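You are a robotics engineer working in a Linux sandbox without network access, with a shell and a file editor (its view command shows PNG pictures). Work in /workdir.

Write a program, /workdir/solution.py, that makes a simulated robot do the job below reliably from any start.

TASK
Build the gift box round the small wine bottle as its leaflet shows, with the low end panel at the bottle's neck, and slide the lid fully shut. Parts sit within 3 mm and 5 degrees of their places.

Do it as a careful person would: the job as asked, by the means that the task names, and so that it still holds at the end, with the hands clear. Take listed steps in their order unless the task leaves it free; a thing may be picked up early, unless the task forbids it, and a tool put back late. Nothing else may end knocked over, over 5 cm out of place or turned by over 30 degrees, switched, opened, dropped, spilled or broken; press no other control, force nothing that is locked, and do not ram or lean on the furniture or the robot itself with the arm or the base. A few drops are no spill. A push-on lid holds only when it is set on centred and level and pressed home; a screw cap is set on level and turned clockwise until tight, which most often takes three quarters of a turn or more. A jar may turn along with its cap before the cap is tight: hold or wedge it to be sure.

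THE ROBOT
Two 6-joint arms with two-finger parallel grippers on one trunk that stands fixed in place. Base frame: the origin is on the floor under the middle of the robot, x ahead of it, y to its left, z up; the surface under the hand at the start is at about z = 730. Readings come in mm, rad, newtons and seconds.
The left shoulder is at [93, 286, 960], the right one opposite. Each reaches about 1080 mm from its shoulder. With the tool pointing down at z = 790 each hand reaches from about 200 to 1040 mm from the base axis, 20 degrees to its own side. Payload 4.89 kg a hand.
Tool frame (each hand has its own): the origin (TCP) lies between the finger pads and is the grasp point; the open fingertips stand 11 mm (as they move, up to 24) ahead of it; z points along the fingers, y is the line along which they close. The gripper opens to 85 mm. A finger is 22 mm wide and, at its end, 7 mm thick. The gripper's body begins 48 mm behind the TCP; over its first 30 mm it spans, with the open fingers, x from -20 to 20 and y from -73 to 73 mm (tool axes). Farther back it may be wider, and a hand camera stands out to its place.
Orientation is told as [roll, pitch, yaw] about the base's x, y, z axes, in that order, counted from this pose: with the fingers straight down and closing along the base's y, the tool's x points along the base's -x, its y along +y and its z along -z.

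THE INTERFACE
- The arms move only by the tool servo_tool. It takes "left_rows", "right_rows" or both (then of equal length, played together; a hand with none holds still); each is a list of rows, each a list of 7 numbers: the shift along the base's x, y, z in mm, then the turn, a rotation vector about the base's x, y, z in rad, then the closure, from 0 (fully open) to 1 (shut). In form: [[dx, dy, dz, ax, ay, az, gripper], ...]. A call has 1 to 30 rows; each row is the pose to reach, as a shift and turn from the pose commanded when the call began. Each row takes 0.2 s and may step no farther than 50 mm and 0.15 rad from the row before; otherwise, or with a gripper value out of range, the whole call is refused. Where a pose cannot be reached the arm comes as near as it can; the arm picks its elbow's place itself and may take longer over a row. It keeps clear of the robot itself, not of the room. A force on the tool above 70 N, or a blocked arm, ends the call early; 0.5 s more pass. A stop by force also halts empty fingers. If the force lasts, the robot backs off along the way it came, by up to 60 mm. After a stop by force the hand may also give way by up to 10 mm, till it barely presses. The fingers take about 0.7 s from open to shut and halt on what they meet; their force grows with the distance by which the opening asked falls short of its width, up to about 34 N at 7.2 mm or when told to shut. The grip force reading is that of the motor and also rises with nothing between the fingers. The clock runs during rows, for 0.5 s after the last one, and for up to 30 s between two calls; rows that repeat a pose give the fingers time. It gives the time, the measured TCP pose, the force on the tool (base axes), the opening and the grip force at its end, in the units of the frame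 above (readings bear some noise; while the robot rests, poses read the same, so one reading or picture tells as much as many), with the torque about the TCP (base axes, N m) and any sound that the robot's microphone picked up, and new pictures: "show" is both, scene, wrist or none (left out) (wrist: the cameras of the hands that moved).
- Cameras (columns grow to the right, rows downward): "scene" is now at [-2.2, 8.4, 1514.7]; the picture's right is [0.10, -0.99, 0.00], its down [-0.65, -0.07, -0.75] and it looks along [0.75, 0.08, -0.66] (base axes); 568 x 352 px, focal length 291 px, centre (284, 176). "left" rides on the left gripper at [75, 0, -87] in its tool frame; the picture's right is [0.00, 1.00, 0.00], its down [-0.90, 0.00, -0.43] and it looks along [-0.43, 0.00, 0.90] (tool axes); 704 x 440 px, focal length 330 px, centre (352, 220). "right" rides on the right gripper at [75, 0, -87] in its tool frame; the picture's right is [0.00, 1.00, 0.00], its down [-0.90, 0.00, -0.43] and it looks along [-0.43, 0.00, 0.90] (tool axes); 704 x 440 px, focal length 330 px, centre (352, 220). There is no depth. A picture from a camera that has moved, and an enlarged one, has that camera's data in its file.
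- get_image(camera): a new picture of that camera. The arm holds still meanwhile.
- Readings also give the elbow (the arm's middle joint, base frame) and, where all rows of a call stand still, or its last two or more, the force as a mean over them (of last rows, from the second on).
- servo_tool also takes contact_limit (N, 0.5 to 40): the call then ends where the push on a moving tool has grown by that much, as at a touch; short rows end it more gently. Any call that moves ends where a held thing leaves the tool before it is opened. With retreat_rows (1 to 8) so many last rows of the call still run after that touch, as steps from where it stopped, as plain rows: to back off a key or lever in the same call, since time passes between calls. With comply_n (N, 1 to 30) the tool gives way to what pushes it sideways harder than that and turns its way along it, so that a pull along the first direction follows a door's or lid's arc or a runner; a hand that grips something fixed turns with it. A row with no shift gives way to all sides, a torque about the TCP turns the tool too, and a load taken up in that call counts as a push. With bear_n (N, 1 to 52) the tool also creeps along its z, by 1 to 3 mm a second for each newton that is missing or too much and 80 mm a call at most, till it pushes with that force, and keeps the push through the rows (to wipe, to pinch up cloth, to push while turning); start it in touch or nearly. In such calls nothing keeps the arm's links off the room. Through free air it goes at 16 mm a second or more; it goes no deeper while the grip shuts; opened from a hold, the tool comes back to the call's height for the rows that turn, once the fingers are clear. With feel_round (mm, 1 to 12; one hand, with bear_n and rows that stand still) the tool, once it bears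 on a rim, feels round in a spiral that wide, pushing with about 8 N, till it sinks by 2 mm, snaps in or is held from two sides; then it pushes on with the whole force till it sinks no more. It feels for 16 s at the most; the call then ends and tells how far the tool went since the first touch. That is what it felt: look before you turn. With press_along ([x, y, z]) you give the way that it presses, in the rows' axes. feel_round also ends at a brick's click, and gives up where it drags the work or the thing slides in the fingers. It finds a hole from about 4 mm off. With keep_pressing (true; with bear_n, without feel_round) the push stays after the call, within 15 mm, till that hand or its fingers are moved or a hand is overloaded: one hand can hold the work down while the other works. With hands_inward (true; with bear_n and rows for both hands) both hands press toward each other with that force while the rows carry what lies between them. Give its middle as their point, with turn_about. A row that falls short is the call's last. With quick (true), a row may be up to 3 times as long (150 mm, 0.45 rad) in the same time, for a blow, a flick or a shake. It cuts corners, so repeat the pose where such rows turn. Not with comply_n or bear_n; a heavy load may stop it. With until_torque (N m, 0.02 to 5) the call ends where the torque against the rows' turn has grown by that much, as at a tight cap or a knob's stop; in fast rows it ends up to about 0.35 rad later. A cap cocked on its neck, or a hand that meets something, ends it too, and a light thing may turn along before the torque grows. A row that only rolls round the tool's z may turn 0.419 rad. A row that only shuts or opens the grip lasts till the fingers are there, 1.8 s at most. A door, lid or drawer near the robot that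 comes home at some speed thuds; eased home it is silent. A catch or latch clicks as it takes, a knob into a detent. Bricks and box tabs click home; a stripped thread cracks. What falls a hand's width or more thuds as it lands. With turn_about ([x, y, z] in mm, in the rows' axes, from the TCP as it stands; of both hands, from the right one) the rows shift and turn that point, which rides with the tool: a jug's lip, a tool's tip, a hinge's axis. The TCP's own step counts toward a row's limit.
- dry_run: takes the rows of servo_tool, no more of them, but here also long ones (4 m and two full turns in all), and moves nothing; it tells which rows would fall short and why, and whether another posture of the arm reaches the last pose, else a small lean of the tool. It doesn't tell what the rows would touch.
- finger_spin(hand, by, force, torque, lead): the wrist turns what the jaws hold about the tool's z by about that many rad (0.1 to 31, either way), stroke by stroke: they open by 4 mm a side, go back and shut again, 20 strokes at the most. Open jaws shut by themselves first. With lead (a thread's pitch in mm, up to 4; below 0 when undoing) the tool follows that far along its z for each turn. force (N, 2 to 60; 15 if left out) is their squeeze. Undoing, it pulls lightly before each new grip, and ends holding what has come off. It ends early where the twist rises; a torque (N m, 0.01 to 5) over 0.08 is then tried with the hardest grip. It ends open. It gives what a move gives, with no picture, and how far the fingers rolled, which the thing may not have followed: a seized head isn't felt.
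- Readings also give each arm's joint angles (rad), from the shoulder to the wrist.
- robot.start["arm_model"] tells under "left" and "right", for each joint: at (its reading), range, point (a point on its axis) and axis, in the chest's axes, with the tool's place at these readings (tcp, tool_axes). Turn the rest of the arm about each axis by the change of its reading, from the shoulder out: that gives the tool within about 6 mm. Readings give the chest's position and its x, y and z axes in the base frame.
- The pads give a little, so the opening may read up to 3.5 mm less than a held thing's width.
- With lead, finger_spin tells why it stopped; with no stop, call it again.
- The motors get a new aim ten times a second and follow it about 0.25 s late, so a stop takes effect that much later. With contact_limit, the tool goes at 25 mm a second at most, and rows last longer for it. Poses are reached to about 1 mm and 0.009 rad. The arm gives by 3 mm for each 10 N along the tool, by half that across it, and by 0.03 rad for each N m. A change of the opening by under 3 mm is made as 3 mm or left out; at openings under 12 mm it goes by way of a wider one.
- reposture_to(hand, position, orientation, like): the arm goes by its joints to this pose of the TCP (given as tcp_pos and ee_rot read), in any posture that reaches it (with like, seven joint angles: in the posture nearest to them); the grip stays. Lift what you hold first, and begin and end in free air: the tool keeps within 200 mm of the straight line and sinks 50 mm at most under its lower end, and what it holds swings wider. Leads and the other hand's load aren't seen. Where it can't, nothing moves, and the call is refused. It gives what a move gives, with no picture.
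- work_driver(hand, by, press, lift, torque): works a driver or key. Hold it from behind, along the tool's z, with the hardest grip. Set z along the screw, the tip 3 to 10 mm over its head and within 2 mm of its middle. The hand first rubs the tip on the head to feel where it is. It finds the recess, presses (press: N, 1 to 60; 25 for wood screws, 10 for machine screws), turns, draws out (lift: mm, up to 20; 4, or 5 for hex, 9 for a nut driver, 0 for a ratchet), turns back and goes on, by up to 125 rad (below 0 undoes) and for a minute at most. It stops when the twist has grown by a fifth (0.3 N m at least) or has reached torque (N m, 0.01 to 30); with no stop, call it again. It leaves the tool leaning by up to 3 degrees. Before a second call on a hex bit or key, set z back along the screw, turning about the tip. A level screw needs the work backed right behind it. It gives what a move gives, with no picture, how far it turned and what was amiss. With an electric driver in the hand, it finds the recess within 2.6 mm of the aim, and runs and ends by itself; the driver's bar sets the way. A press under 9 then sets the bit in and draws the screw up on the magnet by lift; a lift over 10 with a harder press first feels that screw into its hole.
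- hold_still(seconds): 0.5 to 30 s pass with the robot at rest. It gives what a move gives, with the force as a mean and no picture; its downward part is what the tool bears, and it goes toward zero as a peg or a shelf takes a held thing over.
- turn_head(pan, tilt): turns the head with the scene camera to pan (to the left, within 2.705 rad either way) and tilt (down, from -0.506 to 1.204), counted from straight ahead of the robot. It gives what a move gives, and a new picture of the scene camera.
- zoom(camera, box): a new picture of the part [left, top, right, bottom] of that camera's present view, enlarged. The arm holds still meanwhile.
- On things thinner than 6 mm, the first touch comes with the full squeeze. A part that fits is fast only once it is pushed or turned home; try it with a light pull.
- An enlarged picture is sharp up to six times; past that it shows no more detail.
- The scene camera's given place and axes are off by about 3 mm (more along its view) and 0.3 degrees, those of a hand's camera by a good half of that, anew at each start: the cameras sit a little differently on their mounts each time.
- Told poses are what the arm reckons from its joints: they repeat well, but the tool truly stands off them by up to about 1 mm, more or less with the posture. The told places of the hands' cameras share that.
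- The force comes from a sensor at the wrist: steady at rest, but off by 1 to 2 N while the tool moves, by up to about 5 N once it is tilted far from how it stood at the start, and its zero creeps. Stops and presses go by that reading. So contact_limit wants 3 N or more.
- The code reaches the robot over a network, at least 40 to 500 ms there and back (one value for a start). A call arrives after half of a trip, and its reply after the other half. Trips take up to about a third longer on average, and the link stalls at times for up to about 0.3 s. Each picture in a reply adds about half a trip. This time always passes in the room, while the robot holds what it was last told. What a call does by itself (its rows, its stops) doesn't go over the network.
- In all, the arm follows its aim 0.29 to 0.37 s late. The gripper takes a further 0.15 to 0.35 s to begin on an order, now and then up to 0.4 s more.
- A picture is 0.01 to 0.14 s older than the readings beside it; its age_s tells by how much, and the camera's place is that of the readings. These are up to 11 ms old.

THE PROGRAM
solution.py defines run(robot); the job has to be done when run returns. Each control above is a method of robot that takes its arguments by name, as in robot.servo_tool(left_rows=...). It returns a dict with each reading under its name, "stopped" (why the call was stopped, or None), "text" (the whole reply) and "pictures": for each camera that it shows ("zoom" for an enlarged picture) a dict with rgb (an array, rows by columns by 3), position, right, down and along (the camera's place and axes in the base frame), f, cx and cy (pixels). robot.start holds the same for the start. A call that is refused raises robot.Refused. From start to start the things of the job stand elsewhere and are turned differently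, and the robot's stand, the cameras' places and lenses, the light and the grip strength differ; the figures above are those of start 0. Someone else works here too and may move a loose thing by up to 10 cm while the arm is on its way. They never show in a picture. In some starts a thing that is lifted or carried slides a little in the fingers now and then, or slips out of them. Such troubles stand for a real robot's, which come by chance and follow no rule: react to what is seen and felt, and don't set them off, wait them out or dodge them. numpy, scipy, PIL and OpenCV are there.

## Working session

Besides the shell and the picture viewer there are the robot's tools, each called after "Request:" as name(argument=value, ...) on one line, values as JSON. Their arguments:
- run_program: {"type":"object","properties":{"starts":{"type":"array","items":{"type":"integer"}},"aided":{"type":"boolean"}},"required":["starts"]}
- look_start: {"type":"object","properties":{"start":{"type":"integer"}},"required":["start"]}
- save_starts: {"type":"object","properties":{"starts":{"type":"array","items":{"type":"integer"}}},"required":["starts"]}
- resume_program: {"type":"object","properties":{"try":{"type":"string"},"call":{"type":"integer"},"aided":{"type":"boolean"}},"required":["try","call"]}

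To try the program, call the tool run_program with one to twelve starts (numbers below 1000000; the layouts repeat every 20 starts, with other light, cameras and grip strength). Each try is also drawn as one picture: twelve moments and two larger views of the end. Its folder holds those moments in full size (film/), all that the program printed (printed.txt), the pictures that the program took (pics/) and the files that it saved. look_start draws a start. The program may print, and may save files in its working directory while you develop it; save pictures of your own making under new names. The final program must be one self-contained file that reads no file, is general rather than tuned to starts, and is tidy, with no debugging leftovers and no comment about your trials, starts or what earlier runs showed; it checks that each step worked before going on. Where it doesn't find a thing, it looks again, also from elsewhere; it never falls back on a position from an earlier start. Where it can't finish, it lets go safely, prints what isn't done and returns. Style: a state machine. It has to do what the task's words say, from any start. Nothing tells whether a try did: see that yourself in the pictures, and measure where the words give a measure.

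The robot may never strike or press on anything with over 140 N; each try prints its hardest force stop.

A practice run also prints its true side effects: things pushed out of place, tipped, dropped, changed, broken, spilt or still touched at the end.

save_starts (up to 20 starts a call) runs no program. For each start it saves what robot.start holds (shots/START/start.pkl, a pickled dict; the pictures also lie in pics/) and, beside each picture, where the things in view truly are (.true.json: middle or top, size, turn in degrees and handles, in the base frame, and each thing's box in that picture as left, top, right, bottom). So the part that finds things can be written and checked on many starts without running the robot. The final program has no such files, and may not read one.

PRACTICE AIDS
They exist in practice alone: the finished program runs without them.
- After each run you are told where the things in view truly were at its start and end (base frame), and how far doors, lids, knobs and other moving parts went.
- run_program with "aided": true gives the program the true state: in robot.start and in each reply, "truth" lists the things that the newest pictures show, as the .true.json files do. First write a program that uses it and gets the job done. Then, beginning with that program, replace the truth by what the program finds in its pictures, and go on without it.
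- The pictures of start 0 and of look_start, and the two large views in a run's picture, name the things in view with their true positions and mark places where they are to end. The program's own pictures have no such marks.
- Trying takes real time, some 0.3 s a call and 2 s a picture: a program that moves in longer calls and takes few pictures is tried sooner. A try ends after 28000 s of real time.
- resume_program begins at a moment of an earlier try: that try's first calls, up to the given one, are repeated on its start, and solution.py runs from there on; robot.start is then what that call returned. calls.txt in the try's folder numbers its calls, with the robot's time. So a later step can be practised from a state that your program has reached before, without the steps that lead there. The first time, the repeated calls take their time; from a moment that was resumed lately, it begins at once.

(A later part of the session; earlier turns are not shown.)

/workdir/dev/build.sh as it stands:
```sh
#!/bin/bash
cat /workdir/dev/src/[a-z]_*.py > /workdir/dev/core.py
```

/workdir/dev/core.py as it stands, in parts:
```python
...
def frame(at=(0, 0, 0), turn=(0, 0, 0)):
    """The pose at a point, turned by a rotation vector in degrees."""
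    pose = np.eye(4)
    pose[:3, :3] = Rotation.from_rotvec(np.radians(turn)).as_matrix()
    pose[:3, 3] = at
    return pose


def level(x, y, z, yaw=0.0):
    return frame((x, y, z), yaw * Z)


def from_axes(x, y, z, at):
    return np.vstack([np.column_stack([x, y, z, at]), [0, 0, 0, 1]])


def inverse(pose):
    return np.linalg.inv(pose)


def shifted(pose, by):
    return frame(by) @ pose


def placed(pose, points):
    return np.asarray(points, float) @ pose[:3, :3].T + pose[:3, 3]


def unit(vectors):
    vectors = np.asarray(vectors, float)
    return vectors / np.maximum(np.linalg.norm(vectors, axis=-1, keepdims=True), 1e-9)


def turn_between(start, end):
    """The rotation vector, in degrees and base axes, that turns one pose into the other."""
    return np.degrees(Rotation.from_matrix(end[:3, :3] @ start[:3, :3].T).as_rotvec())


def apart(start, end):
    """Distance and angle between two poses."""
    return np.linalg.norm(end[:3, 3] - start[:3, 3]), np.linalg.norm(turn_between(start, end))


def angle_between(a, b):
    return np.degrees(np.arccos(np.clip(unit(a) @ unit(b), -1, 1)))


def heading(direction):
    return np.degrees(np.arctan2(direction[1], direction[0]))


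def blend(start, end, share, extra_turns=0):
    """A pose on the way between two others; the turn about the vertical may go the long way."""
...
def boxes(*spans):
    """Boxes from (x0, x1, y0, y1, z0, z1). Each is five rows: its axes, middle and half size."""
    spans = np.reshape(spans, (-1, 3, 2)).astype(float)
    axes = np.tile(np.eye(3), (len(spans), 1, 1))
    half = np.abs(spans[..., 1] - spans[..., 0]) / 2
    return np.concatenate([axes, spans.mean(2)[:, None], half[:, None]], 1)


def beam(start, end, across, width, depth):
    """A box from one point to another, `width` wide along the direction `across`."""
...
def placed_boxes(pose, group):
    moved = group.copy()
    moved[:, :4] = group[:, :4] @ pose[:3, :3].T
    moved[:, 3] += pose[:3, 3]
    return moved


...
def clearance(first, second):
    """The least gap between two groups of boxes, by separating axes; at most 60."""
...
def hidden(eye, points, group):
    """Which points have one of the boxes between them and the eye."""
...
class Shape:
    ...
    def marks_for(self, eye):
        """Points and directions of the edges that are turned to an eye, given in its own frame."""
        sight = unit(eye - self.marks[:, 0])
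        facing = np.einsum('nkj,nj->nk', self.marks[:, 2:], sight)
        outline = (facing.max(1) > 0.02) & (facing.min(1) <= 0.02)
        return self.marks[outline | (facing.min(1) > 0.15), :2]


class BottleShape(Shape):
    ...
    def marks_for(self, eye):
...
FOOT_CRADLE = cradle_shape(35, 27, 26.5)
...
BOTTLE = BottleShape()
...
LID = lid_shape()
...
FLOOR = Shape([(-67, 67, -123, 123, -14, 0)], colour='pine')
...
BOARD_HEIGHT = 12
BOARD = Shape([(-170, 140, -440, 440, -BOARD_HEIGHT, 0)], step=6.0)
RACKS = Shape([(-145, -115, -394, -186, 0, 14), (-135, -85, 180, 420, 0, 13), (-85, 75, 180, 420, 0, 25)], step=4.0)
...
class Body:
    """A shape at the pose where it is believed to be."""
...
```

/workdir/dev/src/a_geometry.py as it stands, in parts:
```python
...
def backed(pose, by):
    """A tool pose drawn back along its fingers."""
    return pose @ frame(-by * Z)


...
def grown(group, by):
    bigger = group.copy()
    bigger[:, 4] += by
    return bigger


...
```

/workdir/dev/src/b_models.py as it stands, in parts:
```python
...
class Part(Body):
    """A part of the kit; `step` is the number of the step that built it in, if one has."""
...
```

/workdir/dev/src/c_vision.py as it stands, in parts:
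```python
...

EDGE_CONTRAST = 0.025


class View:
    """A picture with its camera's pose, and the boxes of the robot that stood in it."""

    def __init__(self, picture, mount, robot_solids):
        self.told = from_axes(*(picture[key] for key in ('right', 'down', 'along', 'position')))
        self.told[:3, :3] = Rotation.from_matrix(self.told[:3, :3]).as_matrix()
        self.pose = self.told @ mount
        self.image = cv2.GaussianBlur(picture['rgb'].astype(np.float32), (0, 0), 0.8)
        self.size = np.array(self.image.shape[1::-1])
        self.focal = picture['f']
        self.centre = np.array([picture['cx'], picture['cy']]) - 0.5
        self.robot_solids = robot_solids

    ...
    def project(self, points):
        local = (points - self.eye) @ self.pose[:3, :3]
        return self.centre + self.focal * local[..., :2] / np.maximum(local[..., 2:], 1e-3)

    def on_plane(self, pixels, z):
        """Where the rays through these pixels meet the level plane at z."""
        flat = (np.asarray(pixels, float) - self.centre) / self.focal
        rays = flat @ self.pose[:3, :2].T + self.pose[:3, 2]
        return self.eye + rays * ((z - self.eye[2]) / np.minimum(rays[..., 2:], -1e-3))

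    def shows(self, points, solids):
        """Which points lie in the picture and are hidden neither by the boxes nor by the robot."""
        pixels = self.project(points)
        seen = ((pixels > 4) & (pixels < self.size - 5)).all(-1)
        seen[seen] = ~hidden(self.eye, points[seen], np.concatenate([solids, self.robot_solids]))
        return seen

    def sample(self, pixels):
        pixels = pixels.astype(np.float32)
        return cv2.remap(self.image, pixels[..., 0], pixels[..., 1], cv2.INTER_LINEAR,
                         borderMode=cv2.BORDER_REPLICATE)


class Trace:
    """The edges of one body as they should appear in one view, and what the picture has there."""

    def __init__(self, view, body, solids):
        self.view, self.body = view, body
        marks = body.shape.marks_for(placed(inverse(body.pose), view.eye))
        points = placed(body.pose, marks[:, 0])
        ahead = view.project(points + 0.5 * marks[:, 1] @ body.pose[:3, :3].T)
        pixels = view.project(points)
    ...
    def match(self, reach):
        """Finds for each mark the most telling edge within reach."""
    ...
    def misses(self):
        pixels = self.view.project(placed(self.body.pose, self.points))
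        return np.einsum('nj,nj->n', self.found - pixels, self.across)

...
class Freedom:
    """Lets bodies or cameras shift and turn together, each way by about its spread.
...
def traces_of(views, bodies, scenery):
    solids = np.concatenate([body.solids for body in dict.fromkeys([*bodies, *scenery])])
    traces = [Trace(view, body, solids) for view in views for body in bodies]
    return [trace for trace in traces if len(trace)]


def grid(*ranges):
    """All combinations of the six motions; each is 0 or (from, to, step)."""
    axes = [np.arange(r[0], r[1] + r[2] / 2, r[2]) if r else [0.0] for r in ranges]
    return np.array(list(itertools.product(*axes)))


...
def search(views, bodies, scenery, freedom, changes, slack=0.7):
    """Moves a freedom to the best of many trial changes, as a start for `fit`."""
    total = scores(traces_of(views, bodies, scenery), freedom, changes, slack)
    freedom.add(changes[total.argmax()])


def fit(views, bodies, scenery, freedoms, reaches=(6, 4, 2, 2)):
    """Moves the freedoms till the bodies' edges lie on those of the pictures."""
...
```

```bash
cd /workdir/dev/src; python - <<'E'
s=open('c_vision.py').read()
s=s.replace('''EDGE_CONTRAST = 0.025
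''','''EDGE_CONTRAST = 0.025

# For each material: the logarithms of red and of blue over green, and how far they may stray.
MATERIALS = {'teal': (-0.36, 0.03, 0.2), 'pine': (0.2, -0.36, 0.25), 'walnut': (0.3, -0.15, 0.22),
             'cherry': (0.75, -0.5, 0.35), 'capsule': (1.3, 0.2, 0.8)}
''')
s=s.replace('''        self.told = from_axes(*(picture[key] for key in ('right', 'down', 'along', 'position')))
        self.told[:3, :3] = Rotation.from_matrix(self.told[:3, :3]).as_matrix()
        self.pose = self.told @ mount
''','''        self.pose = pose
''')
s=s.replace("def __init__(self, picture, mount, robot_solids):","def __init__(self, picture, pose, robot_solids):")
s=s.replace('''class Trace:''','''    def read(self, values, points):
        """Looks up a map of the picture's size where the points appear; 0 outside it."""
        pixels = np.rint(self.project(points)).astype(int)
        inside = ((pixels >= 0) & (pixels < self.size)).all(-1)
        pixels[~inside] = 0
        return values[pixels[..., 1], pixels[..., 0]] * inside

    def likeness(self, material):
        """For each pixel, from 0 to 1, how well its colour suits a material."""
        red, blue, stray = MATERIALS[material]
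        logs = np.log(self.image + 5)
        off = np.hypot(logs[..., 0] - logs[..., 1] - red, logs[..., 2] - logs[..., 1] - blue)
        return np.clip(3 * (1.15 - off / stray), 0, 1)

    def edge_maps(self, blur):
        """For eight directions across an edge, how clear such an edge is near each pixel."""
        brightness = np.linalg.norm(self.image, axis=2) + 60
        down, right = np.gradient(self.image, axis=(0, 1))
        changes = [np.linalg.norm(right * np.cos(a) + down * np.sin(a), axis=2) / brightness
                   for a in np.arange(8) * np.pi / 8]
        maps = [np.clip((changes[k] - changes[k - 4] - EDGE_CONTRAST / 2) / 0.05, 0, 1) for k in range(8)]
        disc = cv2.getStructuringElement(cv2.MORPH_ELLIPSE, (2 * int(blur / 2) + 1,) * 2)
        return [cv2.GaussianBlur(cv2.dilate(merit.astype(np.float32), disc), (0, 0), blur) for merit in maps]


class Trace:''').replace('''BORDER_REPLICATE)


    def read''','''BORDER_REPLICATE)

    def read''')
open('c_vision.py','w').write(s)
E
cat > d_arm.py <<'E'
# ---------------------------------------------------------------------------- the arms and cameras

FULL_OPENING = 85.0
TOOL_DOWN = np.diag([-1.0, 1.0, -1.0, 1.0])
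HAND_CAMERA = frame((75, 0, -87), -25.56 * Y) @ frame(turn=90 * Z)


class Setback(Exception):
    """A step went wrong; the message tells how."""


def fingertip(opening):
    """How far ahead of the TCP the fingertips stand; they swing on links of 57 mm."""
    return 24 - 57.15 + np.sqrt(57.15 ** 2 - (opening / 2 - 6.2) ** 2)


@functools.lru_cache(None)
def finger_solids(opening):
    tip, inner = fingertip(opening), opening / 2
    spans = []
    for s in (-1, 1):
        spans += [(-11, 11, s * inner, s * (inner + 7), tip - 38, tip),
                  (-7.5, 7.5, s * (inner + 7), s * (inner + 14), tip - 42, tip - 7)]
    return boxes(*spans)


@functools.lru_cache(None)
def palm_solids(opening):
    """Finger links, gripper body, camera and the box opposite the camera, in the tool frame."""
    tip, inner = fingertip(opening), opening / 2
    group = [boxes((-20, 20, -73, 73, -80, -48), (-38, 38, -38, 38, -200, -76),
                   (62, 100, -16, 16, -122, -81), (-57, -30, -25, 25, -130, -78))]
    for s in (-1, 1):
        group.append(beam((0, s * (inner + 14), tip - 38), (0, s * 66, -56), X, 28, 16))
        group.append(beam((0, s * (inner + 8), tip - 42), (0, s * 14, -72), X, 39, 12))
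    return np.concatenate(group)


@dataclass
class Posture:
    spare_reach: float
    spin: float
    links: np.ndarray


class Arm:
    """One arm: its kinematics, its latest readings, what it holds and the rows that move it."""

    def __init__(self, robot, name):
        self.robot, self.name = robot, name
        self.side = 1 if name == 'left' else -1
        model = robot.start['arm_model'][name]
        points, axes = np.array(model['point']), np.array(model['axis'])
        self.base = points[0] + robot.start['chest position']
        self.upper = np.linalg.norm(np.cross(points[3] - points[1], axes[1]))
        self.fore = np.linalg.norm(np.cross(points[4] - points[3], axes[1]))
        self.offset = (points[5] - points[0]) @ axes[1]
        self.wrist = abs((points[6] - points[5]) @ axes[5])
        self.hand = abs((np.array(model['tcp']) - points[5]) @ axes[6])
        self.spin_limit = np.degrees(model['range'][6][1]) - 5
        self.load = self.hold = None
        self.bias = np.zeros(3)
        self.read(robot.start)
        self.asked = FULL_OPENING if self.opening > 80 else 0.0

    def read(self, reply):
        turn = Rotation.from_euler('xyz', reply[self.name + '_ee_rot']).as_rotvec(degrees=True)
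        self.reading = frame(reply[self.name + '_tcp_pos'], turn) @ TOOL_DOWN
        self.opening = float(np.clip(reply[self.name + '_opening'], 0, FULL_OPENING))
        self.force = np.array(reply[self.name + '_ft_force'])
        self.believe(shifted(self.reading, self.bias))

    def believe(self, pose):
        self.pose = pose
        if self.load:
            self.load.pose = pose @ self.hold

    def carry(self, part):
        """From now on the part rides with the tool as it stands; None for an empty hand."""
        self.load = part
        self.hold = inverse(self.pose) @ part.pose if part else None

    def posture(self, pose):
        """The elbow-up posture for a tool pose; None if it is out of reach or near a lock."""
        tool = pose[:3, 2]
        centre = pose[:3, 3] - self.hand * tool
        out = (centre - self.base)[:2]
        if np.linalg.norm(out) < 300:
            return None
        bearing = np.arctan2(out[1], out[0]) - np.arcsin(self.offset / np.linalg.norm(out))
        ahead = np.cos(bearing) * X + np.sin(bearing) * Y
        aside = np.cross(Z, ahead)
        link = np.cross(tool, aside)
        if np.linalg.norm(link) < 0.35:
            return None
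        link = unit(link)
        knuckle = centre - self.wrist * link
        root = knuckle - self.offset * aside
        reach = np.linalg.norm(root - self.base)
        spare = self.upper + self.fore - reach
        spin = np.degrees(np.arctan2(np.cross(link, pose[:3, 0]) @ tool, -link @ pose[:3, 0]))
        if spare < 6 or abs(spin) > self.spin_limit:
            return None
        line = (root - self.base) / reach
        foot = (reach ** 2 + self.upper ** 2 - self.fore ** 2) / (2 * reach)
        elbow = self.base + foot * line + np.sqrt(self.upper ** 2 - foot ** 2) * np.cross(line, aside)
        inward = np.sign(self.offset) * aside
        links = np.concatenate([
            beam(centre - 60 * tool, centre + 60 * tool, link, 84, 84),
            beam(knuckle - 60 * link, centre, aside, 84, 84),
            beam(root - 60 * inward, knuckle, link, 84, 84),
            beam(elbow, root, aside, 90, 90),
            beam(self.base + 138 * inward, elbow + 138 * inward, aside, 130, 130)])
        return Posture(spare, spin, links)

    @property
    def solids(self):
        """The boxes of the arm and hand as they stand."""
        hand = np.concatenate([finger_solids(round(self.opening)), palm_solids(round(self.opening))])
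        posture = self.posture(self.pose)
        return np.concatenate([placed_boxes(self.pose, hand)] + ([posture.links] if posture else []))

    def follow(self, poses, **options):
        """Runs through poses, one for each row; tells why it stopped, if it did.

        The readings are noisier than the motion, so a goal that they confirm is taken as reached.
        """
        closure = 1 - self.asked / FULL_OPENING
        for first in range(0, len(poses), 29):
            chunk = poses[first:first + 29]
            rows = [[*(pose[:3, 3] - self.pose[:3, 3]), *np.radians(turn_between(self.pose, pose)), closure]
                    for pose in chunk + chunk[-1:]]
            reply = self.robot.servo_tool(**{self.name + '_rows': np.array(rows).tolist()}, show='none', **options)
            self.read(reply)
            distance, angle = apart(self.pose, chunk[-1])
            if reply['stopped'] or distance > 12:
                return reply['stopped'] or 'the arm fell short'
            if distance < 2.5 and angle < 1:
                self.believe(chunk[-1])
        return None

    def line(self, goal, step=30.0, **options):
        return self.follow(between(self.pose, goal, step), **options)

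    def set_opening(self, opening):
        self.asked = float(np.clip(opening, 0, FULL_OPENING))
        self.follow([self.pose] * 2)


def between(start, end, step=30.0, extra_turns=0):
    """Poses on a straight line, at most `step` mm and 7 degrees apart; the last is the end."""
    turned = sum(apart(blend(start, end, k / 4, extra_turns), blend(start, end, (k + 1) / 4, extra_turns))[1]
                 for k in range(4))
    count = int(max(apart(start, end)[0] / step, turned / min(7.0, step))) + 1
    return [blend(start, end, k / count, extra_turns) for k in range(1, count + 1)]


class Cameras:
    """Takes pictures and corrects their told poses by what calibration has found."""

    def __init__(self, robot, arms):
        self.robot, self.arms = robot, arms
        names = ['scene'] + [arm.name for arm in arms]
        self.mounts = {name: np.eye(4) for name in names}
        self.shifts = {name: np.zeros(3) for name in names}
        self.overview = self.view('scene', robot.start['pictures']['scene'])

    def told(self, name, picture):
        pose = from_axes(*(picture[key] for key in ('right', 'down', 'along', 'position')))
        pose[:3, :3] = Rotation.from_matrix(pose[:3, :3]).as_matrix()
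        return shifted(pose, self.shifts[name])

    def view(self, name, picture):
        robot_solids = grown(np.concatenate([arm.solids for arm in self.arms]), 2.0)
        return View(picture, self.told(name, picture) @ self.mounts[name], robot_solids)

    def hand(self, arm):
        """A picture from a hand. Its pose is the steadiest measure of the tool's."""
        picture = self.robot.get_image(camera=arm.name)['pictures'][arm.name]
        arm.believe(self.told(arm.name, picture) @ inverse(HAND_CAMERA))
        arm.bias = arm.pose[:3, 3] - arm.reading[:3, 3]
        return self.view(arm.name, picture)

    def turn_head(self, pan, tilt):
        self.overview = self.view('scene', self.robot.turn_head(pan=pan, tilt=tilt)['pictures']['scene'])

    def scene(self, points):
        """The part of the head's view that shows these points, enlarged."""
        size = self.overview.size
        pixels = self.overview.project(points)
        low, high = pixels.min(0) - 4, pixels.max(0) + 4
        extent = size * np.clip(np.max((high - low) / size), 1 / 6, 1)
        corner = np.clip((low + high - extent) / 2, 0, size - extent)
        box = [int(value) for value in (*corner, *(corner + extent))]
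        return self.view('scene', self.robot.zoom(camera='scene', box=box)['pictures']['zoom'])


E
cat > e_bench.py <<'E'
# ---------------------------------------------------------------------------- what stands on the table

def find_kit(view):
    """The kit's rough pose, from the teal of its board as seen from above; None if it isn't seen."""
    cell, half = 5.0, 100
    xs, ys = np.arange(-200, 1800, cell), np.arange(-1200, 1200, cell)
    ground = np.stack([*np.meshgrid(xs, ys), np.full((len(ys), len(xs)), TABLE_HEIGHT + BOARD_HEIGHT)], -1)
    teal = view.read(view.likeness('teal'), ground).astype(np.float32)
    offsets = np.stack(np.meshgrid(*[np.arange(-half, half + 1) * cell] * 2), -1)

    def covered(group, margin=0):
        return (np.abs(offsets[:, :, None] - group[:, 3, :2]) < group[:, 4, :2] + margin).all(-1).any(-1)

    laid_out = np.concatenate([FLOOR.solids, RACKS.solids])
    bare = covered(BOARD.solids) & ~covered(laid_out)
    pattern = (2.0 * bare - covered(BOARD.solids, 50)).astype(np.float32)
    best = (0.45 * bare.sum(), None)
    for yaw in np.arange(-180, 180, 2.0):
        turned = cv2.warpAffine(pattern, cv2.getRotationMatrix2D((half, half), -yaw, 1), pattern.shape)
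        _, score, _, (i, j) = cv2.minMaxLoc(cv2.matchTemplate(teal, turned, cv2.TM_CCORR))
        if score > best[0]:
            best = (score, level(xs[i + half], ys[j + half], TABLE_HEIGHT - TABLE_TOP, yaw))
    return best[1]


def laid(shape, up):
    """The pose of a shape that rests on z = 0 with one of its own axes pointing up."""
    axis = np.cross(up, Z) if abs(up[2]) < 1 else X
    pose = frame(turn=angle_between(up, Z) * axis)
    return shifted(pose, -placed(pose, shape.corners)[:, 2].min() * Z)


class Bench:
    """The believed poses of the kit's fixtures and parts, and the ways to measure them."""

    def __init__(self, kit):
        self.board, self.racks, self.floor = Body(BOARD, kit), Body(RACKS, kit), Body(FLOOR, kit)
        self.parts = [Part(kind, kit @ home) for kind, home in RACKED]

    @property
    def bodies(self):
        return [self.board, self.racks, self.floor, *self.parts]

    @property
    def box(self):
        return [self.floor] + [part for part in self.parts if part.step is not None]

    def obstacles(self, *without):
        group = [body.solids for body in self.bodies if body not in without]
        return np.concatenate(group + [placed_boxes(self.board.pose, TABLE_AND_LEAFLETS)])

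    def ground(self, points):
        """The height of the table, board, rack or floor under each point."""
        heights = np.full(len(points), self.board.pose[2, 3] + TABLE_TOP)
        for box in np.concatenate([self.board.solids, self.racks.solids, self.floor.solids]):
            over = (np.abs((points - box[3]) @ box[:2].T) < box[4, :2]).all(1)
            heights[over] = np.maximum(heights[over], box[3, 2] + box[4, 2])
        return heights

    def support(self, views, *bodies):
        return support(views, bodies, self.bodies)

    def measure_kit(self, views, reach, camera_spread=None):
        """Fits the whole kit as it was laid out, and with it the cameras' common error."""
        kit = Freedom(self.bodies, (20, 20, 1.5, 0, 0, 3), self.board.pose)
        features = [self.board, self.racks, self.floor, *(p for p in self.parts if p.kind is LID)]
        span, turn = (-reach, reach, reach / 8), (-reach / 8, reach / 8, reach / 32)
        search(views[:1], features, self.bodies, kit, grid(span, span, 0, 0, 0, turn), reach / 12)
        fit(views[:1], features, self.bodies, [kit], (4, 3))
        if camera_spread:
            camera = Freedom(views, camera_spread)
            fit(views, [self.floor], self.bodies, [kit, camera], (14, 10, 7, 5, 3))
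            fit(views, features, self.bodies, [kit, camera], (3, 2, 2))
            return camera.motion
        return None

    def measure_loose(self, views, part, reach=10.0):
        """Fits a part that lies or stands near where it is believed to be; gives its support."""
        spread = (8, 8, 1.0, 1.0, 1.0, 8)
        freedom = Freedom([part], spread, level(*part.middle))
        for share in (1, 0.3):
            span, turn = (-reach * share, reach * share, reach * share / 8), (-9 * share, 9 * share, 1.5 * share)
            search(views, [part], self.bodies, freedom, grid(span, span, 0, 0, 0, turn), reach * share / 10)
        fit(views, [part], self.bodies, [freedom], (4, 3, 2, 2))
        return self.support(views, part)

    def guesses(self, view, kind, count):
        """The resting poses of a kind of part that best suit one picture's colours and edges."""
        colour = view.likeness(kind.material)
        pixels = np.argwhere(colour > 0.5)[:, ::-1]
        scale = view.focal / np.linalg.norm(view.on_plane(view.centre, self.board.pose[2, 3]) - view.eye)
        pixels = pixels[np.unique(pixels // max(1.0, 3 * scale), axis=0, return_index=True)[1]]
        maps = np.stack(view.edge_maps(max(1.0, 1.5 * scale)))
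        found = []
        for up in kind.ups:
            rest = laid(kind.shape, up)
            anchor = placed(rest, kind.spots[0])
            places = self.places(view, pixels, anchor[2])
            for yaw in np.arange(0, 360, 5) if len(places) else ():
                pose = frame(turn=yaw * Z) @ shifted(rest, -anchor)
                spots = view.read(colour, places[:, None] + placed(pose, kind.spots)).mean(1)
                for group in clusters(np.nonzero(spots > 0.55)[0], places):
                    merit = spots[group] / 2 + outline_merit(view, maps, kind.shape, pose, places[group])
                    found.append((merit.max(), shifted(pose, places[group[merit.argmax()]])))
        found.sort(key=lambda item: -item[0])
        chosen = []
        for _, pose in found:
            if len(chosen) < count and all(np.any(apart(pose, other) > np.array([12, 15])) for other in chosen):
                chosen.append(pose)
        return chosen

    def places(self, view, pixels, height):
        """Where pixels would be if they showed something this high above its ground, in the open."""
        places = []
        for ground in self.board.pose[2, 3] + np.array([TABLE_TOP, BOARD_TOP, -1, 0, 11]):
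            points = view.on_plane(pixels, ground + height)
            local = placed(inverse(self.board.pose), points)
            on_table = (np.abs(local[:, 0] + 25) < 215) & (np.abs(local[:, 1]) < 720)
            places.append(points[on_table & (np.abs(self.ground(points) - ground) < 0.9)])
        places = np.concatenate(places)
        known = grown(np.concatenate([part.solids for part in self.parts]), 2.0)
        return places[view.shows(places, known)]

    def locate(self, views, kind):
        """Searches pictures for a loose part; gives it with its support, or (None, 0)."""
        best = (None, 0.0)
        for view in views:
            for pose in self.guesses(view, kind, 6):
                part = Part(kind, pose)
                confirmed = self.measure_loose([view], part, 4.0)
                if confirmed > best[1]:
                    best = (part, confirmed)
        return best


def clusters(indices, places):
    """Splits indices into groups whose places lie in the same square of 100 mm."""
    squares = places[indices, :2] // 100 @ (1, 1000)
    return [indices[squares == square] for square in np.unique(squares)]


def outline_merit(view, maps, shape, pose, places):
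    """How clearly a shape's edges show, for a pose shifted to each of some neighbouring places."""
    middle = places.mean(0)
    marks = shape.marks_for(placed(inverse(pose), view.eye - middle))
    marks = marks[::len(marks) // 60 + 1]
    points = placed(pose, marks[:, 0])
    along = view.project(middle + points + marks[:, 1] @ pose[:3, :3].T) - view.project(middle + points)
    directions = np.rint(np.arctan2(along[:, 0], -along[:, 1]) * 8 / np.pi).astype(int) % 8
    pixels = np.clip(np.rint(view.project(places[:, None] + points)).astype(int), 0, view.size - 1)
    return maps[directions, pixels[..., 1], pixels[..., 0]].mean(1)


E
sed -i 's/TABLE_HEIGHT + BOARD_HEIGHT)/TABLE_HEIGHT + BOARD_TOP - TABLE_TOP)/' e_bench.py
cat > f_planner.py <<'E'
# ---------------------------------------------------------------------------- planning grasps and ways

STAND_OFF = 65.0
HOVER_GAP = 22.0
WAY_GAP = 12.0


@dataclass
class Grasp:
    """A tool pose in the part's frame, the width between the pads, and how poor a hold it is."""
    pose: np.ndarray
    width: float
    cost: float


@dataclass
class Plan:
    """How an arm takes a part: the part is first turned about its z by `twin`."""
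    arm: Arm
    grasp: Grasp
    twin: float
    opening: float


@functools.lru_cache(None)
def grasps_of(kind):
    """All the ways to hold a part at its sites with enough of the pads on it."""
    grasps = []
    for rank, (axis, span) in enumerate(kind.sites):
        box = boxes(span)[0]
        middle, half, closing = box[3], box[4], np.eye(3)[axis]
        width = 2 * half[axis]
        steps = [np.arange(0.5 - h, h) if k != axis else [0.0] for k, h in enumerate(half)]
        face = np.array(list(itertools.product(*steps)))
        for angle, side in itertools.product(range(0, 360, 15), (0, -7, 7)):
            ahead = placed(frame(turn=angle * closing), np.roll(closing, 1))
            across = np.cross(closing, ahead)
            for bite in (14, 11, 8, 5, 2, -1, -4):
                area = np.sum((np.abs(face @ across - side) < 11) & (np.abs(face @ ahead - bite + 19) < 19))
                tcp = middle + side * across + (bite - fingertip(width)) * ahead
                cost = 0.7 * rank + 7 * (1 - area / min(len(face), 500)) + abs(side) / 7 + abs(bite - 9) / 20
                for sign in (1, -1) if area >= 45 else ():
                    grasps.append(Grasp(from_axes(sign * across, sign * closing, ahead, tcp), width, cost))
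    return [grasp for grasp in grasps if clearance(
        placed_boxes(grasp.pose, palm_solids(round(grasp.width))), kind.shape.solids) > 1]


class Planner:
    """Chooses grasps, viewpoints and ways that the arms can reach without touching anything."""

    def __init__(self, bench, arms):
        self.bench, self.arms = bench, arms

    def gap(self, arm, pose, opening, obstacles, load=None):
        """The room left round an arm at a tool pose; minus infinity where it can't get."""
        posture = arm.posture(pose)
        if posture is None:
            return -np.inf
        hand = [finger_solids(round(opening)), grown(palm_solids(round(opening)), 2.0)]
        hand = placed_boxes(pose, np.concatenate(hand + ([] if load is None else [load])))
        return clearance(np.concatenate([hand, grown(posture.links, 10.0)]), obstacles)

    def strain(self, arm, poses):
        """A cost for working near the end of the reach or of the wrist's spin."""
        postures = [arm.posture(pose) for pose in poses]
        if None in postures:
            return np.inf
        spare, spin = min(p.spare_reach for p in postures), max(abs(p.spin) for p in postures)
        crossing = np.mean([arm.side * -pose[1, 3] for pose in poses])
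        return max(0, 45 - spare) / 10 + max(0, spin - 100) / 30 + crossing / 200

    def plan(self, part, seat, approach, arms=None):
        """The best way to take a part and bring it to its seat along `approach`; None if there is none.

        `approach` holds the shifts from the seat through which the part is to pass.
        """
        obstacles = self.bench.obstacles(part)
        options = []
        for twin, grasp in itertools.product(part.kind.twins, grasps_of(part.kind)):
            down = -(seat[2, :3] @ grasp.pose[:3, 2])
            if down > 0.45:
                pick = part.pose @ level(0, 0, 0, twin) @ grasp.pose
                leans = np.degrees(np.arccos(np.minimum([down, -pick[2, 2]], 1)))
                if leans[1] < 76:
                    options.append((grasp.cost + np.sum(leans / 20 + (leans / 45) ** 2), twin, grasp, pick))
        options.sort(key=lambda option: option[0])
        best = (np.inf, None)
        for cost, twin, grasp, pick in options:
            if cost - 2 > best[0]:
                break
            place = seat @ grasp.pose
            poses = [pick, place, backed(pick, STAND_OFF), shifted(pick, 30 * Z), backed(place, STAND_OFF)]
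            poses += [shifted(place, shift) for shift in approach]
            for arm in arms or self.arms:
                if self.gap(arm, pick, grasp.width, obstacles) < 0.8:
                    continue
                total = cost + self.strain(arm, poses)
                if total < best[0] and all(self.gap(arm, p, grasp.width, obstacles) > 0.8 for p in poses[1:]):
                    for spare, penalty in ((20, 0), (10, 1)):
                        opening = min(FULL_OPENING, grasp.width + spare)
                        if total + penalty < best[0] and all(
                                self.gap(arm, pose, opening, obstacles) > 0.8 for pose in poses[:3]):
                            best = (total + penalty, Plan(arm, grasp, twin, opening))
        return best[1]

    def surroundings(self, arm):
        """What an arm has to keep clear of as things stand, and its load in the tool's frame."""
        others = [grown(other.solids, 25.0) for other in self.arms if other is not arm]
        load = placed_boxes(arm.hold, arm.load.shape.solids) if arm.load else None
        return np.concatenate([self.bench.obstacles(arm.load), *others]), load

    def way(self, arm, goal):
        """Rows to a tool pose: straight, or else up, across and down. None if no way is free."""
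        obstacles, load = self.surroundings(arm)

        def gap(pose):
            return self.gap(arm, pose, arm.opening, obstacles, load)

        def is_free(poses, margin):
            return all(gap(pose) >= margin for pose in poses[::-1])

        def raised(pose, height, pull):
            inward = unit((arm.base - pose[:3, 3]) * (1, 1, 0))
            return shifted(pose, pull * inward + (height - pose[2, 3]) * Z)

        margins = [min(WAY_GAP, gap(pose) - 1) for pose in (arm.pose, goal)]
        if margins[1] < -1:
            return None
        straight = between(arm.pose, goal, 20.0)
        if is_free(straight, WAY_GAP if len(straight) > 2 else min(margins)):
            return between(arm.pose, goal)
        top = max(arm.pose[2, 3], goal[2, 3])
        for turns, rise in itertools.product((0, 1, -1), (0, 30, 60, 100, 150, 220, -40)):
            ends = []
            for pose, margin in zip((arm.pose, goal), margins):
                vias = (raised(pose, top + rise, pull) for pull in (0, 40, 90, 160))
                ends.append([via for via in vias if gap(via) >= WAY_GAP and is_free(between(pose, via, 15.0), margin)])
            for first, last in itertools.product(*ends):
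                if is_free(between(first, last, 20.0, turns), WAY_GAP):
                    return between(arm.pose, first) + between(first, last, 30.0, turns) + between(last, goal)
        return None

    def viewpoints(self, arm, target, distance, yaws=(0, 45, -45, 90, -90), leans=(0, 15, 30, 45)):
        """Tool poses from which a hand sees a point, the steepest first.

        Yaw counts from the arm's own direction, and the hand leans back towards its shoulder.
        """
        outward = unit((target - arm.base) * (1, 1, 0))
        in_tool = placed(HAND_CAMERA, distance * unit((0, -0.15, 1)))
        obstacles, _ = self.surroundings(arm)
        scenery = self.bench.obstacles()
        for lean, yaw in itertools.product(leans, yaws):
            turn = frame(turn=lean * np.cross(outward, Z)) @ level(0, 0, 0, heading(outward) + yaw) @ TOOL_DOWN
            pose = shifted(turn, target - placed(turn, in_tool))
            eye = placed(pose, HAND_CAMERA[:3, 3])
            in_sight = not hidden(eye, target[None] + 0.1 * (eye - target), scenery)[0]
            if in_sight and self.gap(arm, pose, FULL_OPENING, obstacles) > 20:
                yield pose


E
cat > g_job.py <<'E'
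# ---------------------------------------------------------------------------- the job

class Job:
    """A state machine: each state is a method that does its work and returns the next state."""

    def __init__(self, robot):
        self.arms = [Arm(robot, 'left'), Arm(robot, 'right')]
        self.cameras = Cameras(robot, self.arms)
        self.bench = self.planner = None

    def parking(self, arm):
        return level(*(arm.base + (470, arm.side * 230, 110)), arm.side * 25) @ TOOL_DOWN

    def travel(self, arm, goal):
        rows = self.planner.way(arm, goal)
        if rows is None:
            raise Setback('no free way for the %s arm' % arm.name)
        stopped = arm.follow(rows)
        if stopped:
            raise Setback(stopped)

    def park(self, arm):
        if apart(arm.pose, self.parking(arm))[0] > 5:
            self.travel(arm, self.parking(arm))

    def look(self, arm, target, distance, **choices):
        """A hand's picture of a point, from the first viewpoint that it can get to."""
        for pose in self.planner.viewpoints(arm, target, distance, **choices):
            if self.planner.way(arm, pose):
                self.travel(arm, pose)
                return [self.cameras.hand(arm)]
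        return []

    def survey(self):
        """Moves the hands aside and finds the kit with the head's camera."""
        for arm in self.arms:
            above = shifted(arm.pose, (self.parking(arm)[2, 3] - arm.pose[2, 3]) * Z)
            arm.follow(between(arm.pose, above) + between(above, self.parking(arm), 45.0))
        for pan, tilt in ((0.0, 0.75), (0.5, 0.75), (-0.5, 0.75), (0.0, 1.1)):
            self.cameras.turn_head(pan, tilt)
            kit = find_kit(self.cameras.overview)
            if kit is not None:
                self.bench = Bench(kit)
                self.planner = Planner(self.bench, self.arms)
                self.table_views = [self.cameras.scene(placed(kit, [(-200, y - 230, -26), (150, y + 230, 170)]))
                                    for y in (0, -450, 400)]
                self.bench.measure_kit(self.table_views, 24.0)
                return self.calibrate
        raise Setback('the kit is not to be seen')

    def calibrate(self):
        """Finds each camera's error on its mount, from pictures of the box's floor."""
        bench, cameras = self.bench, self.cameras
        reference = None
        for arm in self.arms:
            kit = bench.board.pose
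            views = self.look(arm, placed(kit, (0, 0, 0)), 270)
            for yaws in ((75, 60), (-75, -60)):
                views += self.look(arm, placed(kit, (0, 0, 0)), 270, yaws=yaws)
            views += self.look(arm, placed(kit, (0, arm.side * 150, 0)), 340, leans=(15, 30, 45))
            self.park(arm)
            cameras.mounts[arm.name] = bench.measure_kit(views, 12.0, (3, 3, 4, 0.4, 0.4, 0.4))
            self.note('cal', views)
        return None
E
cd ..; bash build.sh; cat > dbg.py <<'E'
import cv2,numpy as np
from core import *
def overlay(view,bodies,scenery,scale=2,crop=None,gain=1.0):
    im=np.clip(view.image*gain,0,255).astype(np.uint8)[:,:,::-1]
    im=cv2.resize(im,None,fx=scale,fy=scale,interpolation=cv2.INTER_CUBIC)
    for t in traces_of([view],bodies,scenery) if bodies else []:
        t.match(2);m=t.misses()
        for p,s,e in zip(t.pixels,t.strength,m):
            c=(0,255,0) if s>0 and abs(e)<1.3 else (0,0,255)
            q=((p+0.5)*scale-0.5).round().astype(int)
            cv2.circle(im,tuple(map(int,q)),1 if scale>=1.5 else 0,c,-1)
    if crop is not None:
        x0,y0,x1,y1=(np.array(crop)*scale).astype(int);im=im[max(y0,0):y1,max(x0,0):x1]
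    return im
def around(view,bodies,pad=15):
    px=view.project(np.concatenate([b.corners for b in bodies]))
    return [*np.clip(px.min(0)-pad,0,view.size),*np.clip(px.max(0)+pad,0,view.size)]
def sheet(ims,name,width=1500):
    rows=[];row=[];w=0
    for im in ims:
        if im.size==0: continue
        if im.shape[1]>width: im=cv2.resize(im,None,fx=width/im.shape[1],fy=width/im.shape[1],interpolation=cv2.INTER_AREA)[:,:width]
        if w+im.shape[1]>width: rows.append(row);row=[];w=0
        row.append(im);w+=im.shape[1]+4
    rows.append(row)
    H=sum(max(i.shape[0] for i in r)+4 for r in rows)
    M=np.zeros((H,width,3),np.uint8);y=0
    for r in rows:
        x=0
        for i in r: M[y:y+i.shape[0],x:x+i.shape[1]]=i;x+=i.shape[1]+4
        y+=max(i.shape[0] for i in r)+4
    cv2.imwrite(name,M)
def vec(pose): return np.r_[pose[:3,3],Rotation.from_matrix(pose[:3,:3]).as_rotvec(degrees=True)]
def layouts():
    import re
    L={};s=None
    for line in open('/workdir/tab.txt'):
        if line.startswith('---'): s=int(line.split()[1]);L[s]={};continue
        m=re.match(r'\s+([a-z ]+?)\s+\[(.*?)\] \[(.*?)\] (\S+) (\S+)',line)
        if m: L[s][m.group(1)]=(np.array(eval(m.group(2))),float(m.group(4)),float(m.group(5)))
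    for s in L: L[s]['K']=L[s]['small sliding lid'][0]+[20,286,-13]
    return L
class FakeRobot:
    def __init__(s,n):
        import pickle
        s.start=pickle.load(open(f'/workdir/shots/{n}/start.pkl','rb'))
E
cat > t5.py <<'E'
import sys,pickle,time; sys.path.insert(0,'/workdir/dev')
from dbg import *
np.set_printoptions(precision=1,suppress=True,linewidth=180)
L=layouts()
for s in range(20):
    r=FakeRobot(s);j=Job(r);t=time.time();k=find_kit(j.cameras.overview)
    print(s,None if k is None else vec(k)-np.r_[L[s]['K'],0,0,0],round(time.time()-t,1),np.round(Rotation.from_matrix((inverse(j.arms[0].pose)@j.cameras.told('left',r.start['pictures']['left'])@inverse(HAND_CAMERA))[:3,:3]).as_rotvec(degrees=True),2).tolist())
E
python t5.py
```

```text
0 [-5.  0.  0.  0.  0.  0.] 0.2 [-0.0, 0.05, 0.03]
1 [10. -5.  0.  0.  0.  0.] 0.2 [0.02, 0.03, 0.0]
2 [ 5. -5.  0.  0.  0.  0.] 0.2 [-0.01, -0.0, -0.06]
3 [-5. -5.  0.  0.  0.  0.] 0.2 [0.02, 0.07, -0.01]
4 [0. 0. 0. 0. 0. 0.] 0.2 [-0.07, 0.11, -0.04]
5 [0. 0. 0. 0. 0. 0.] 0.2 [0.05, 0.09, -0.04]
6 [ 0. -5.  0.  0.  0.  0.] 0.2 [0.02, 0.07, -0.01]
7 [5. 0. 0. 0. 0. 0.] 0.2 [0.09, 0.07, 0.02]
8 [ 0. -5.  0.  0.  0.  0.] 0.2 [0.12, 0.05, -0.06]
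9 [0. 5. 0. 0. 0. 0.] 0.2 [0.04, 0.1, 0.02]
10 [-10.   0.   0.   0.   0.   0.] 0.2 [0.03, 0.05, 0.03]
11 [5. 5. 0. 0. 0. 0.] 0.2 [0.08, 0.1, 0.02]
12 [  0. -10.   0.   0.   0.   0.] 0.2 [0.06, 0.08, -0.02]
13 [  0. -10.   0.   0.   0.   0.] 0.2 [0.09, 0.1, 0.0]
14 [10.  0.  0.  0.  0.  0.] 0.2 [-0.12, 0.07, -0.1]
15 [-10.   0.   0.   0.   0.   0.] 0.2 [-0.06, 0.21, 0.01]
16 [5. 0. 0. 0. 0. 0.] 0.2 [0.05, 0.08, 0.02]
17 [0. 0. 0. 0. 0. 0.] 0.2 [-0.01, 0.06, 0.03]
18 [ 0. 10.  0.  0.  0.  0.] 0.2 [-0.06, 0.03, 0.15]
19 [10. -5.  0.  0.  0.  0.] 0.2 [0.05, 0.16, 0.03]
```

```bash
cd /workdir/dev; sed -i 's/-25.56 \* Y/-25.5 * Y/' src/d_arm.py; bash build.sh; grep -A14 -E "^--- (5|6|11|18|19) " ../tab.txt | grep "foot cr"; python - <<'E'
import pickle
st=pickle.load(open('/workdir/shots/6/start.pkl','rb'));print(st.keys())
import json,glob
T=json.load(open(glob.glob('/workdir/shots/6/pics/*scene.true.json')[0]));T=T if isinstance(T,list) else T['things']
print([t for t in T if 'foot' in t['name']])
E
cat > t6.py <<'E'
import sys,pickle,time; sys.path.insert(0,'/workdir/dev')
from dbg import *
np.set_printoptions(precision=0,suppress=True,linewidth=180)
L=layouts()
def world(s,flip=0):
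    K=level(*L[s]['K']);b=Bench(K)
    c,yaw,tilt=L[s]['bottle foot cradle']
    p=level(0,0,0,yaw+flip)@laid(FOOT_CRADLE.shape,Y if tilt>45 else Z);p=shifted(p,c-placed(p,FOOT_CRADLE.shape.middle)+.0*Z);b.parts.append(Part(FOOT_CRADLE,p))
    if tilt<45: p[2,3]=round(c[2]-13.5-.4)
    c,yaw,tilt=L[s]['small wine bottle']
    p=frame(turn=90*X) if tilt>45 else np.eye(4);b.parts.append(Part(BOTTLE,shifted(p,c-placed(p,BOTTLE.shape.middle))))
    return b
if __name__=='__main__':
  for s in map(int,sys.argv[1:]):
    j=Job(FakeRobot(s));b=world(s);P=Planner(b,j.arms);out=[];t0=time.time()
    for a in j.arms: a.believe(j.parking(a))
    for n,(kind,seat) in enumerate(STEPS):
        seat=b.floor.pose@seat
        app=[h*Z for h in (kind.entry/2,kind.entry+HOVER_GAP)] if kind is not LID else [-h*Y for h in (60,150,240)]
        part=[p for p in b.parts if p.kind is kind and p.step is None][0]
        pl=P.plan(part,seat,app)
        if pl is None: out.append(f'{kind.name[:4]}:NONE')
        else:
            pick=part.pose@level(0,0,0,pl.twin)@pl.grasp.pose;place=seat@pl.grasp.pose
            out.append(f'{kind.name[:4]}:{pl.arm.name[0]}{angle_between(pick[:3,2],-Z):.0f}/{angle_between(place[:3,2],-Z):.0f}c{pl.grasp.cost:.0f}w{pl.grasp.width:.0f}')
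            a=pl.arm;a.opening=pl.opening;ok=P.way(a,backed(pick,STAND_OFF)) is not None
            part.pose=part.pose@level(0,0,0,pl.twin);a.believe(pick);a.carry(part);a.believe(shifted(pick,30*Z));a.opening=pl.grasp.width
            ok2=P.way(a,shifted(place,app[-1])) is not None
            a.believe(place);a.carry(None);a.believe(backed(place,STAND_OFF));ok3=P.way(a,j.parking(a)) is not None;a.believe(j.parking(a))
            if not(ok and ok2 and ok3): out[-1]+=f'!{ok:d}{ok2:d}{ok3:d}'
        part.pose=seat;part.step=n
    print(s,' '.join(out),round(time.time()-t0),flush=True)
E
(timeout 560 python t6.py 0 1 2 3 4 5 6 7 8 9 > /tmp/p1.txt 2>&1 &); timeout 560 python t6.py 10 11 12 13 14 15 16 17 18 19 >/tmp/p2.txt 2>&1; sleep 5; cat /tmp/p1.txt /tmp/p2.txt
```

```text
    bottle foot cradle         [495.0, 433.0, 734.0] [70.0, 8.0, 27.0] 78.0 90 [730.0, 738.0] []
    bottle foot cradle         [622.0, 377.0, 734.0] [70.0, 8.0, 27.0] 19.0 90 [730.0, 738.0] []
    bottle foot cradle         [570.0, 545.0, 734.0] [70.0, 8.0, 27.0] 165.0 90 [730.0, 738.0] []
    bottle foot cradle         [594.0, 94.0, 734.0] [70.0, 8.0, 27.0] 80.0 90 [730.0, 738.0] []
    bottle foot cradle         [582.0, 336.0, 734.0] [70.0, 8.0, 27.0] 121.0 90 [730.0, 738.0] []
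dict_keys(['stopped', 'text', 't', 'left_tcp_pos', 'left_ee_rot', 'left_ft_force', 'left_wrist_torque', 'left_opening', 'left_finger_force', 'left_joint angles', 'left_elbow', 'right_tcp_pos', 'right_ee_rot', 'right_ft_force', 'right_wrist_torque', 'right_opening', 'right_finger_force', 'right_joint angles', 'right_elbow', 'chest position', 'chest axes', 'head pan, tilt', 'pictures', 'arm_model'])
[{'name': 'bottle foot cradle', 'centre': [622.0, 377.0, 734.0], 'size': [70.0, 8.0, 27.0], 'yaw': 19.0, 'tilt': 90, 'foot_top_z': [730.0, 738.0], 'box': [187, 202, 195, 218]}]
0 corn:l0/0c-0w18 corn:r15/15c0w18 corn:l15/15c0w18 corn:r0/0c-0w18 foot:l0/0c1w70 neck:l0/0c1w44 bott:r45/45c1w52!101 side:l15/15c0w16 side:l0/0c0w16 tall:l0/0c0w6 low :l0/0c0w6 lid:r15/15c0w16 15
1 corn:l0/0c-0w18 corn:r0/0c1w18 corn:l0/0c-0w18 corn:r0/0c-0w18 foot:l0/0c0w70 neck:l0/0c1w44 bott:r60/30c1w52 side:l0/0c0w16 side:l0/0c0w16 tall:l0/0c0w6 low :l0/0c0w6 lid:r0/0c0w16 9
2 corn:l0/0c-0w18 corn:r0/0c1w18 corn:r0/0c-0w18 corn:r0/0c-0w18 foot:l0/0c2w70 neck:l0/0c1w44 bott:r0/0c0w52 side:l0/0c0w16 side:l0/0c0w16 tall:l0/0c0w6 low :l0/0c0w6 lid:r0/0c0w16 7
3 corn:l0/0c-0w18 corn:r0/0c1w18 corn:l0/0c-0w18 corn:r0/0c-0w18 foot:l0/0c0w70 neck:l0/0c1w44 bott:l45/45c1w52 side:l0/0c0w16 side:l0/0c0w16 tall:l0/0c0w6 low :l0/0c0w6 lid:r0/0c0w16 10
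4 corn:l0/0c-0w18 corn:r0/0c1w18 corn:r0/0c-0w18 corn:r0/0c-0w18 foot:l0/0c0w70 neck:l0/0c1w44 bott:r60/30c1w52 side:l0/0c2w16 side:l0/0c0w16 tall:l0/0c0w6 low :l0/0c0w6 lid:r0/0c0w16 10
5 corn:l0/0c-0w18 corn:r0/0c1w18 corn:r0/0c-0w18 corn:r0/0c-0w18 foot:NONE neck:l0/0c1w44 bott:r0/0c0w52 side:l0/0c0w16 side:l0/0c0w16 tall:l0/0c0w6 low :l0/0c0w6 lid:r0/0c0w16 6
6 corn:r15/15c0w18 corn:r0/0c1w18 corn:r0/0c-0w18 corn:r0/0c-0w18 foot:NONE neck:r0/0c1w44 bott:r45/45c1w52 side:l15/15c2w16 side:l0/0c0w16 tall:l0/0c0w6 low :l30/30c2w6 lid:r0/0c0w16 10
7 corn:l0/0c9w18 corn:r15/15c0w18 corn:l30/30c1w18 corn:r0/0c-0w18 foot:NONE neck:l30/30c1w44 bott:r45/45c1w52 side:l30/30c1w16!101 side:l0/0c0w16 tall:l0/0c1w6 low :l30/30c2w6 lid:r15/15c0w16 20
8 corn:l0/0c-0w18 corn:r0/0c1w18 corn:r15/15c0w18 corn:r0/0c-0w18 foot:l0/0c0w70 neck:l0/0c1w44 bott:r60/30c1w52 side:l0/0c0w16 side:l0/0c0w16 tall:l0/0c0w6 low :l0/0c0w6 lid:r0/0c0w16 9
9 corn:l0/0c-0w18 corn:r0/0c1w18 corn:r0/0c-0w18 corn:r0/0c-0w18 foot:l0/0c0w70 neck:l0/0c1w44 bott:r60/30c1w52 side:l0/0c2w16 side:l0/0c0w16 tall:l0/0c0w6 low :l15/15c2w6 lid:r0/0c0w16 9
10 corn:NONE corn:r15/15c0w18 corn:r15/15c0w18 corn:r0/0c-0w18 foot:l15/15c2w70 neck:l30/30c1w44 bott:r45/45c1w52!101 side:NONE side:l0/0c1w16 tall:l0/0c1w6 low :l30/30c3w6 lid:r15/15c0w16 21
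11 corn:l0/0c-0w18 corn:r0/0c1w18 corn:r0/0c-0w18 corn:r0/0c-0w18 foot:NONE neck:l0/0c1w44 bott:r60/30c1w52 side:l0/0c0w16 side:l0/0c0w16 tall:l0/0c0w6 low :l0/0c0w6 lid:r0/0c0w16 10
12 corn:l0/0c-0w18 corn:r15/15c0w18 corn:l15/15c0w18 corn:r0/0c-0w18 foot:l0/0c1w70 neck:l0/0c1w44 bott:r60/30c1w52 side:l15/15c2w16 side:l0/0c0w16 tall:l0/0c0w6 low :l15/15c2w6 lid:r0/0c0w16 12
13 corn:r0/0c-0w18 corn:r0/0c1w18 corn:r0/0c-0w18 corn:r0/0c-0w18 foot:l0/0c0w70 neck:l0/0c1w44 bott:r0/0c0w52 side:l0/0c0w16 side:l0/0c0w16 tall:l0/0c0w6 low :l0/0c0w6 lid:r0/0c0w16 7
14 corn:r15/15c0w18 corn:r0/0c1w18 corn:r0/0c-0w18 corn:r0/0c-0w18 foot:l0/0c0w70 neck:r0/0c1w44 bott:r45/45c1w52 side:l15/15c2w16 side:l0/0c0w16 tall:l0/0c0w6 low :l30/30c2w6 lid:r0/0c0w16 10
15 corn:r0/0c-0w18 corn:r0/0c1w18 corn:r0/0c-0w18 corn:r0/0c-0w18 foot:l0/0c0w70 neck:l0/0c1w44 bott:r45/45c1w52 side:l0/0c0w16 side:l0/0c0w16 tall:l0/0c0w6 low :l0/0c0w6 lid:r0/0c0w16 9
16 corn:r0/0c-0w18 corn:r0/0c1w18 corn:r0/0c-0w18 corn:r0/0c-0w18 foot:l0/0c0w70 neck:r0/0c1w44 bott:r45/45c1w52 side:l0/0c2w16 side:l0/0c0w16 tall:l0/0c0w6 low :l15/15c2w6 lid:r0/0c0w16 9
17 corn:r15/15c0w18 corn:r0/0c1w18 corn:r0/0c-0w18 corn:r0/0c-0w18 foot:l0/0c0w70 neck:r0/0c1w44 bott:r0/0c0w52 side:l15/15c0w16 side:l0/0c0w16 tall:l0/0c0w6 low :l15/15c2w6 lid:r0/0c0w16 9
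18 corn:r15/15c0w18 corn:r0/0c1w18 corn:r0/0c-0w18 corn:r0/0c-0w18 foot:NONE neck:r0/0c1w44 bott:r0/0c0w52 side:l15/15c2w16 side:l0/0c0w16 tall:l0/0c0w6 low :l30/30c2w6 lid:r0/0c0w16 9
19 corn:r15/15c0w18 corn:r0/0c1w18 corn:r0/0c-0w18 corn:r0/0c-0w18 foot:NONE neck:r0/0c1w44 bott:r0/0c0w52 side:l15/15c0w16 side:l0/0c0w16 tall:l0/0c0w6 low :l15/15c2w6 lid:r0/0c0w16 8
```

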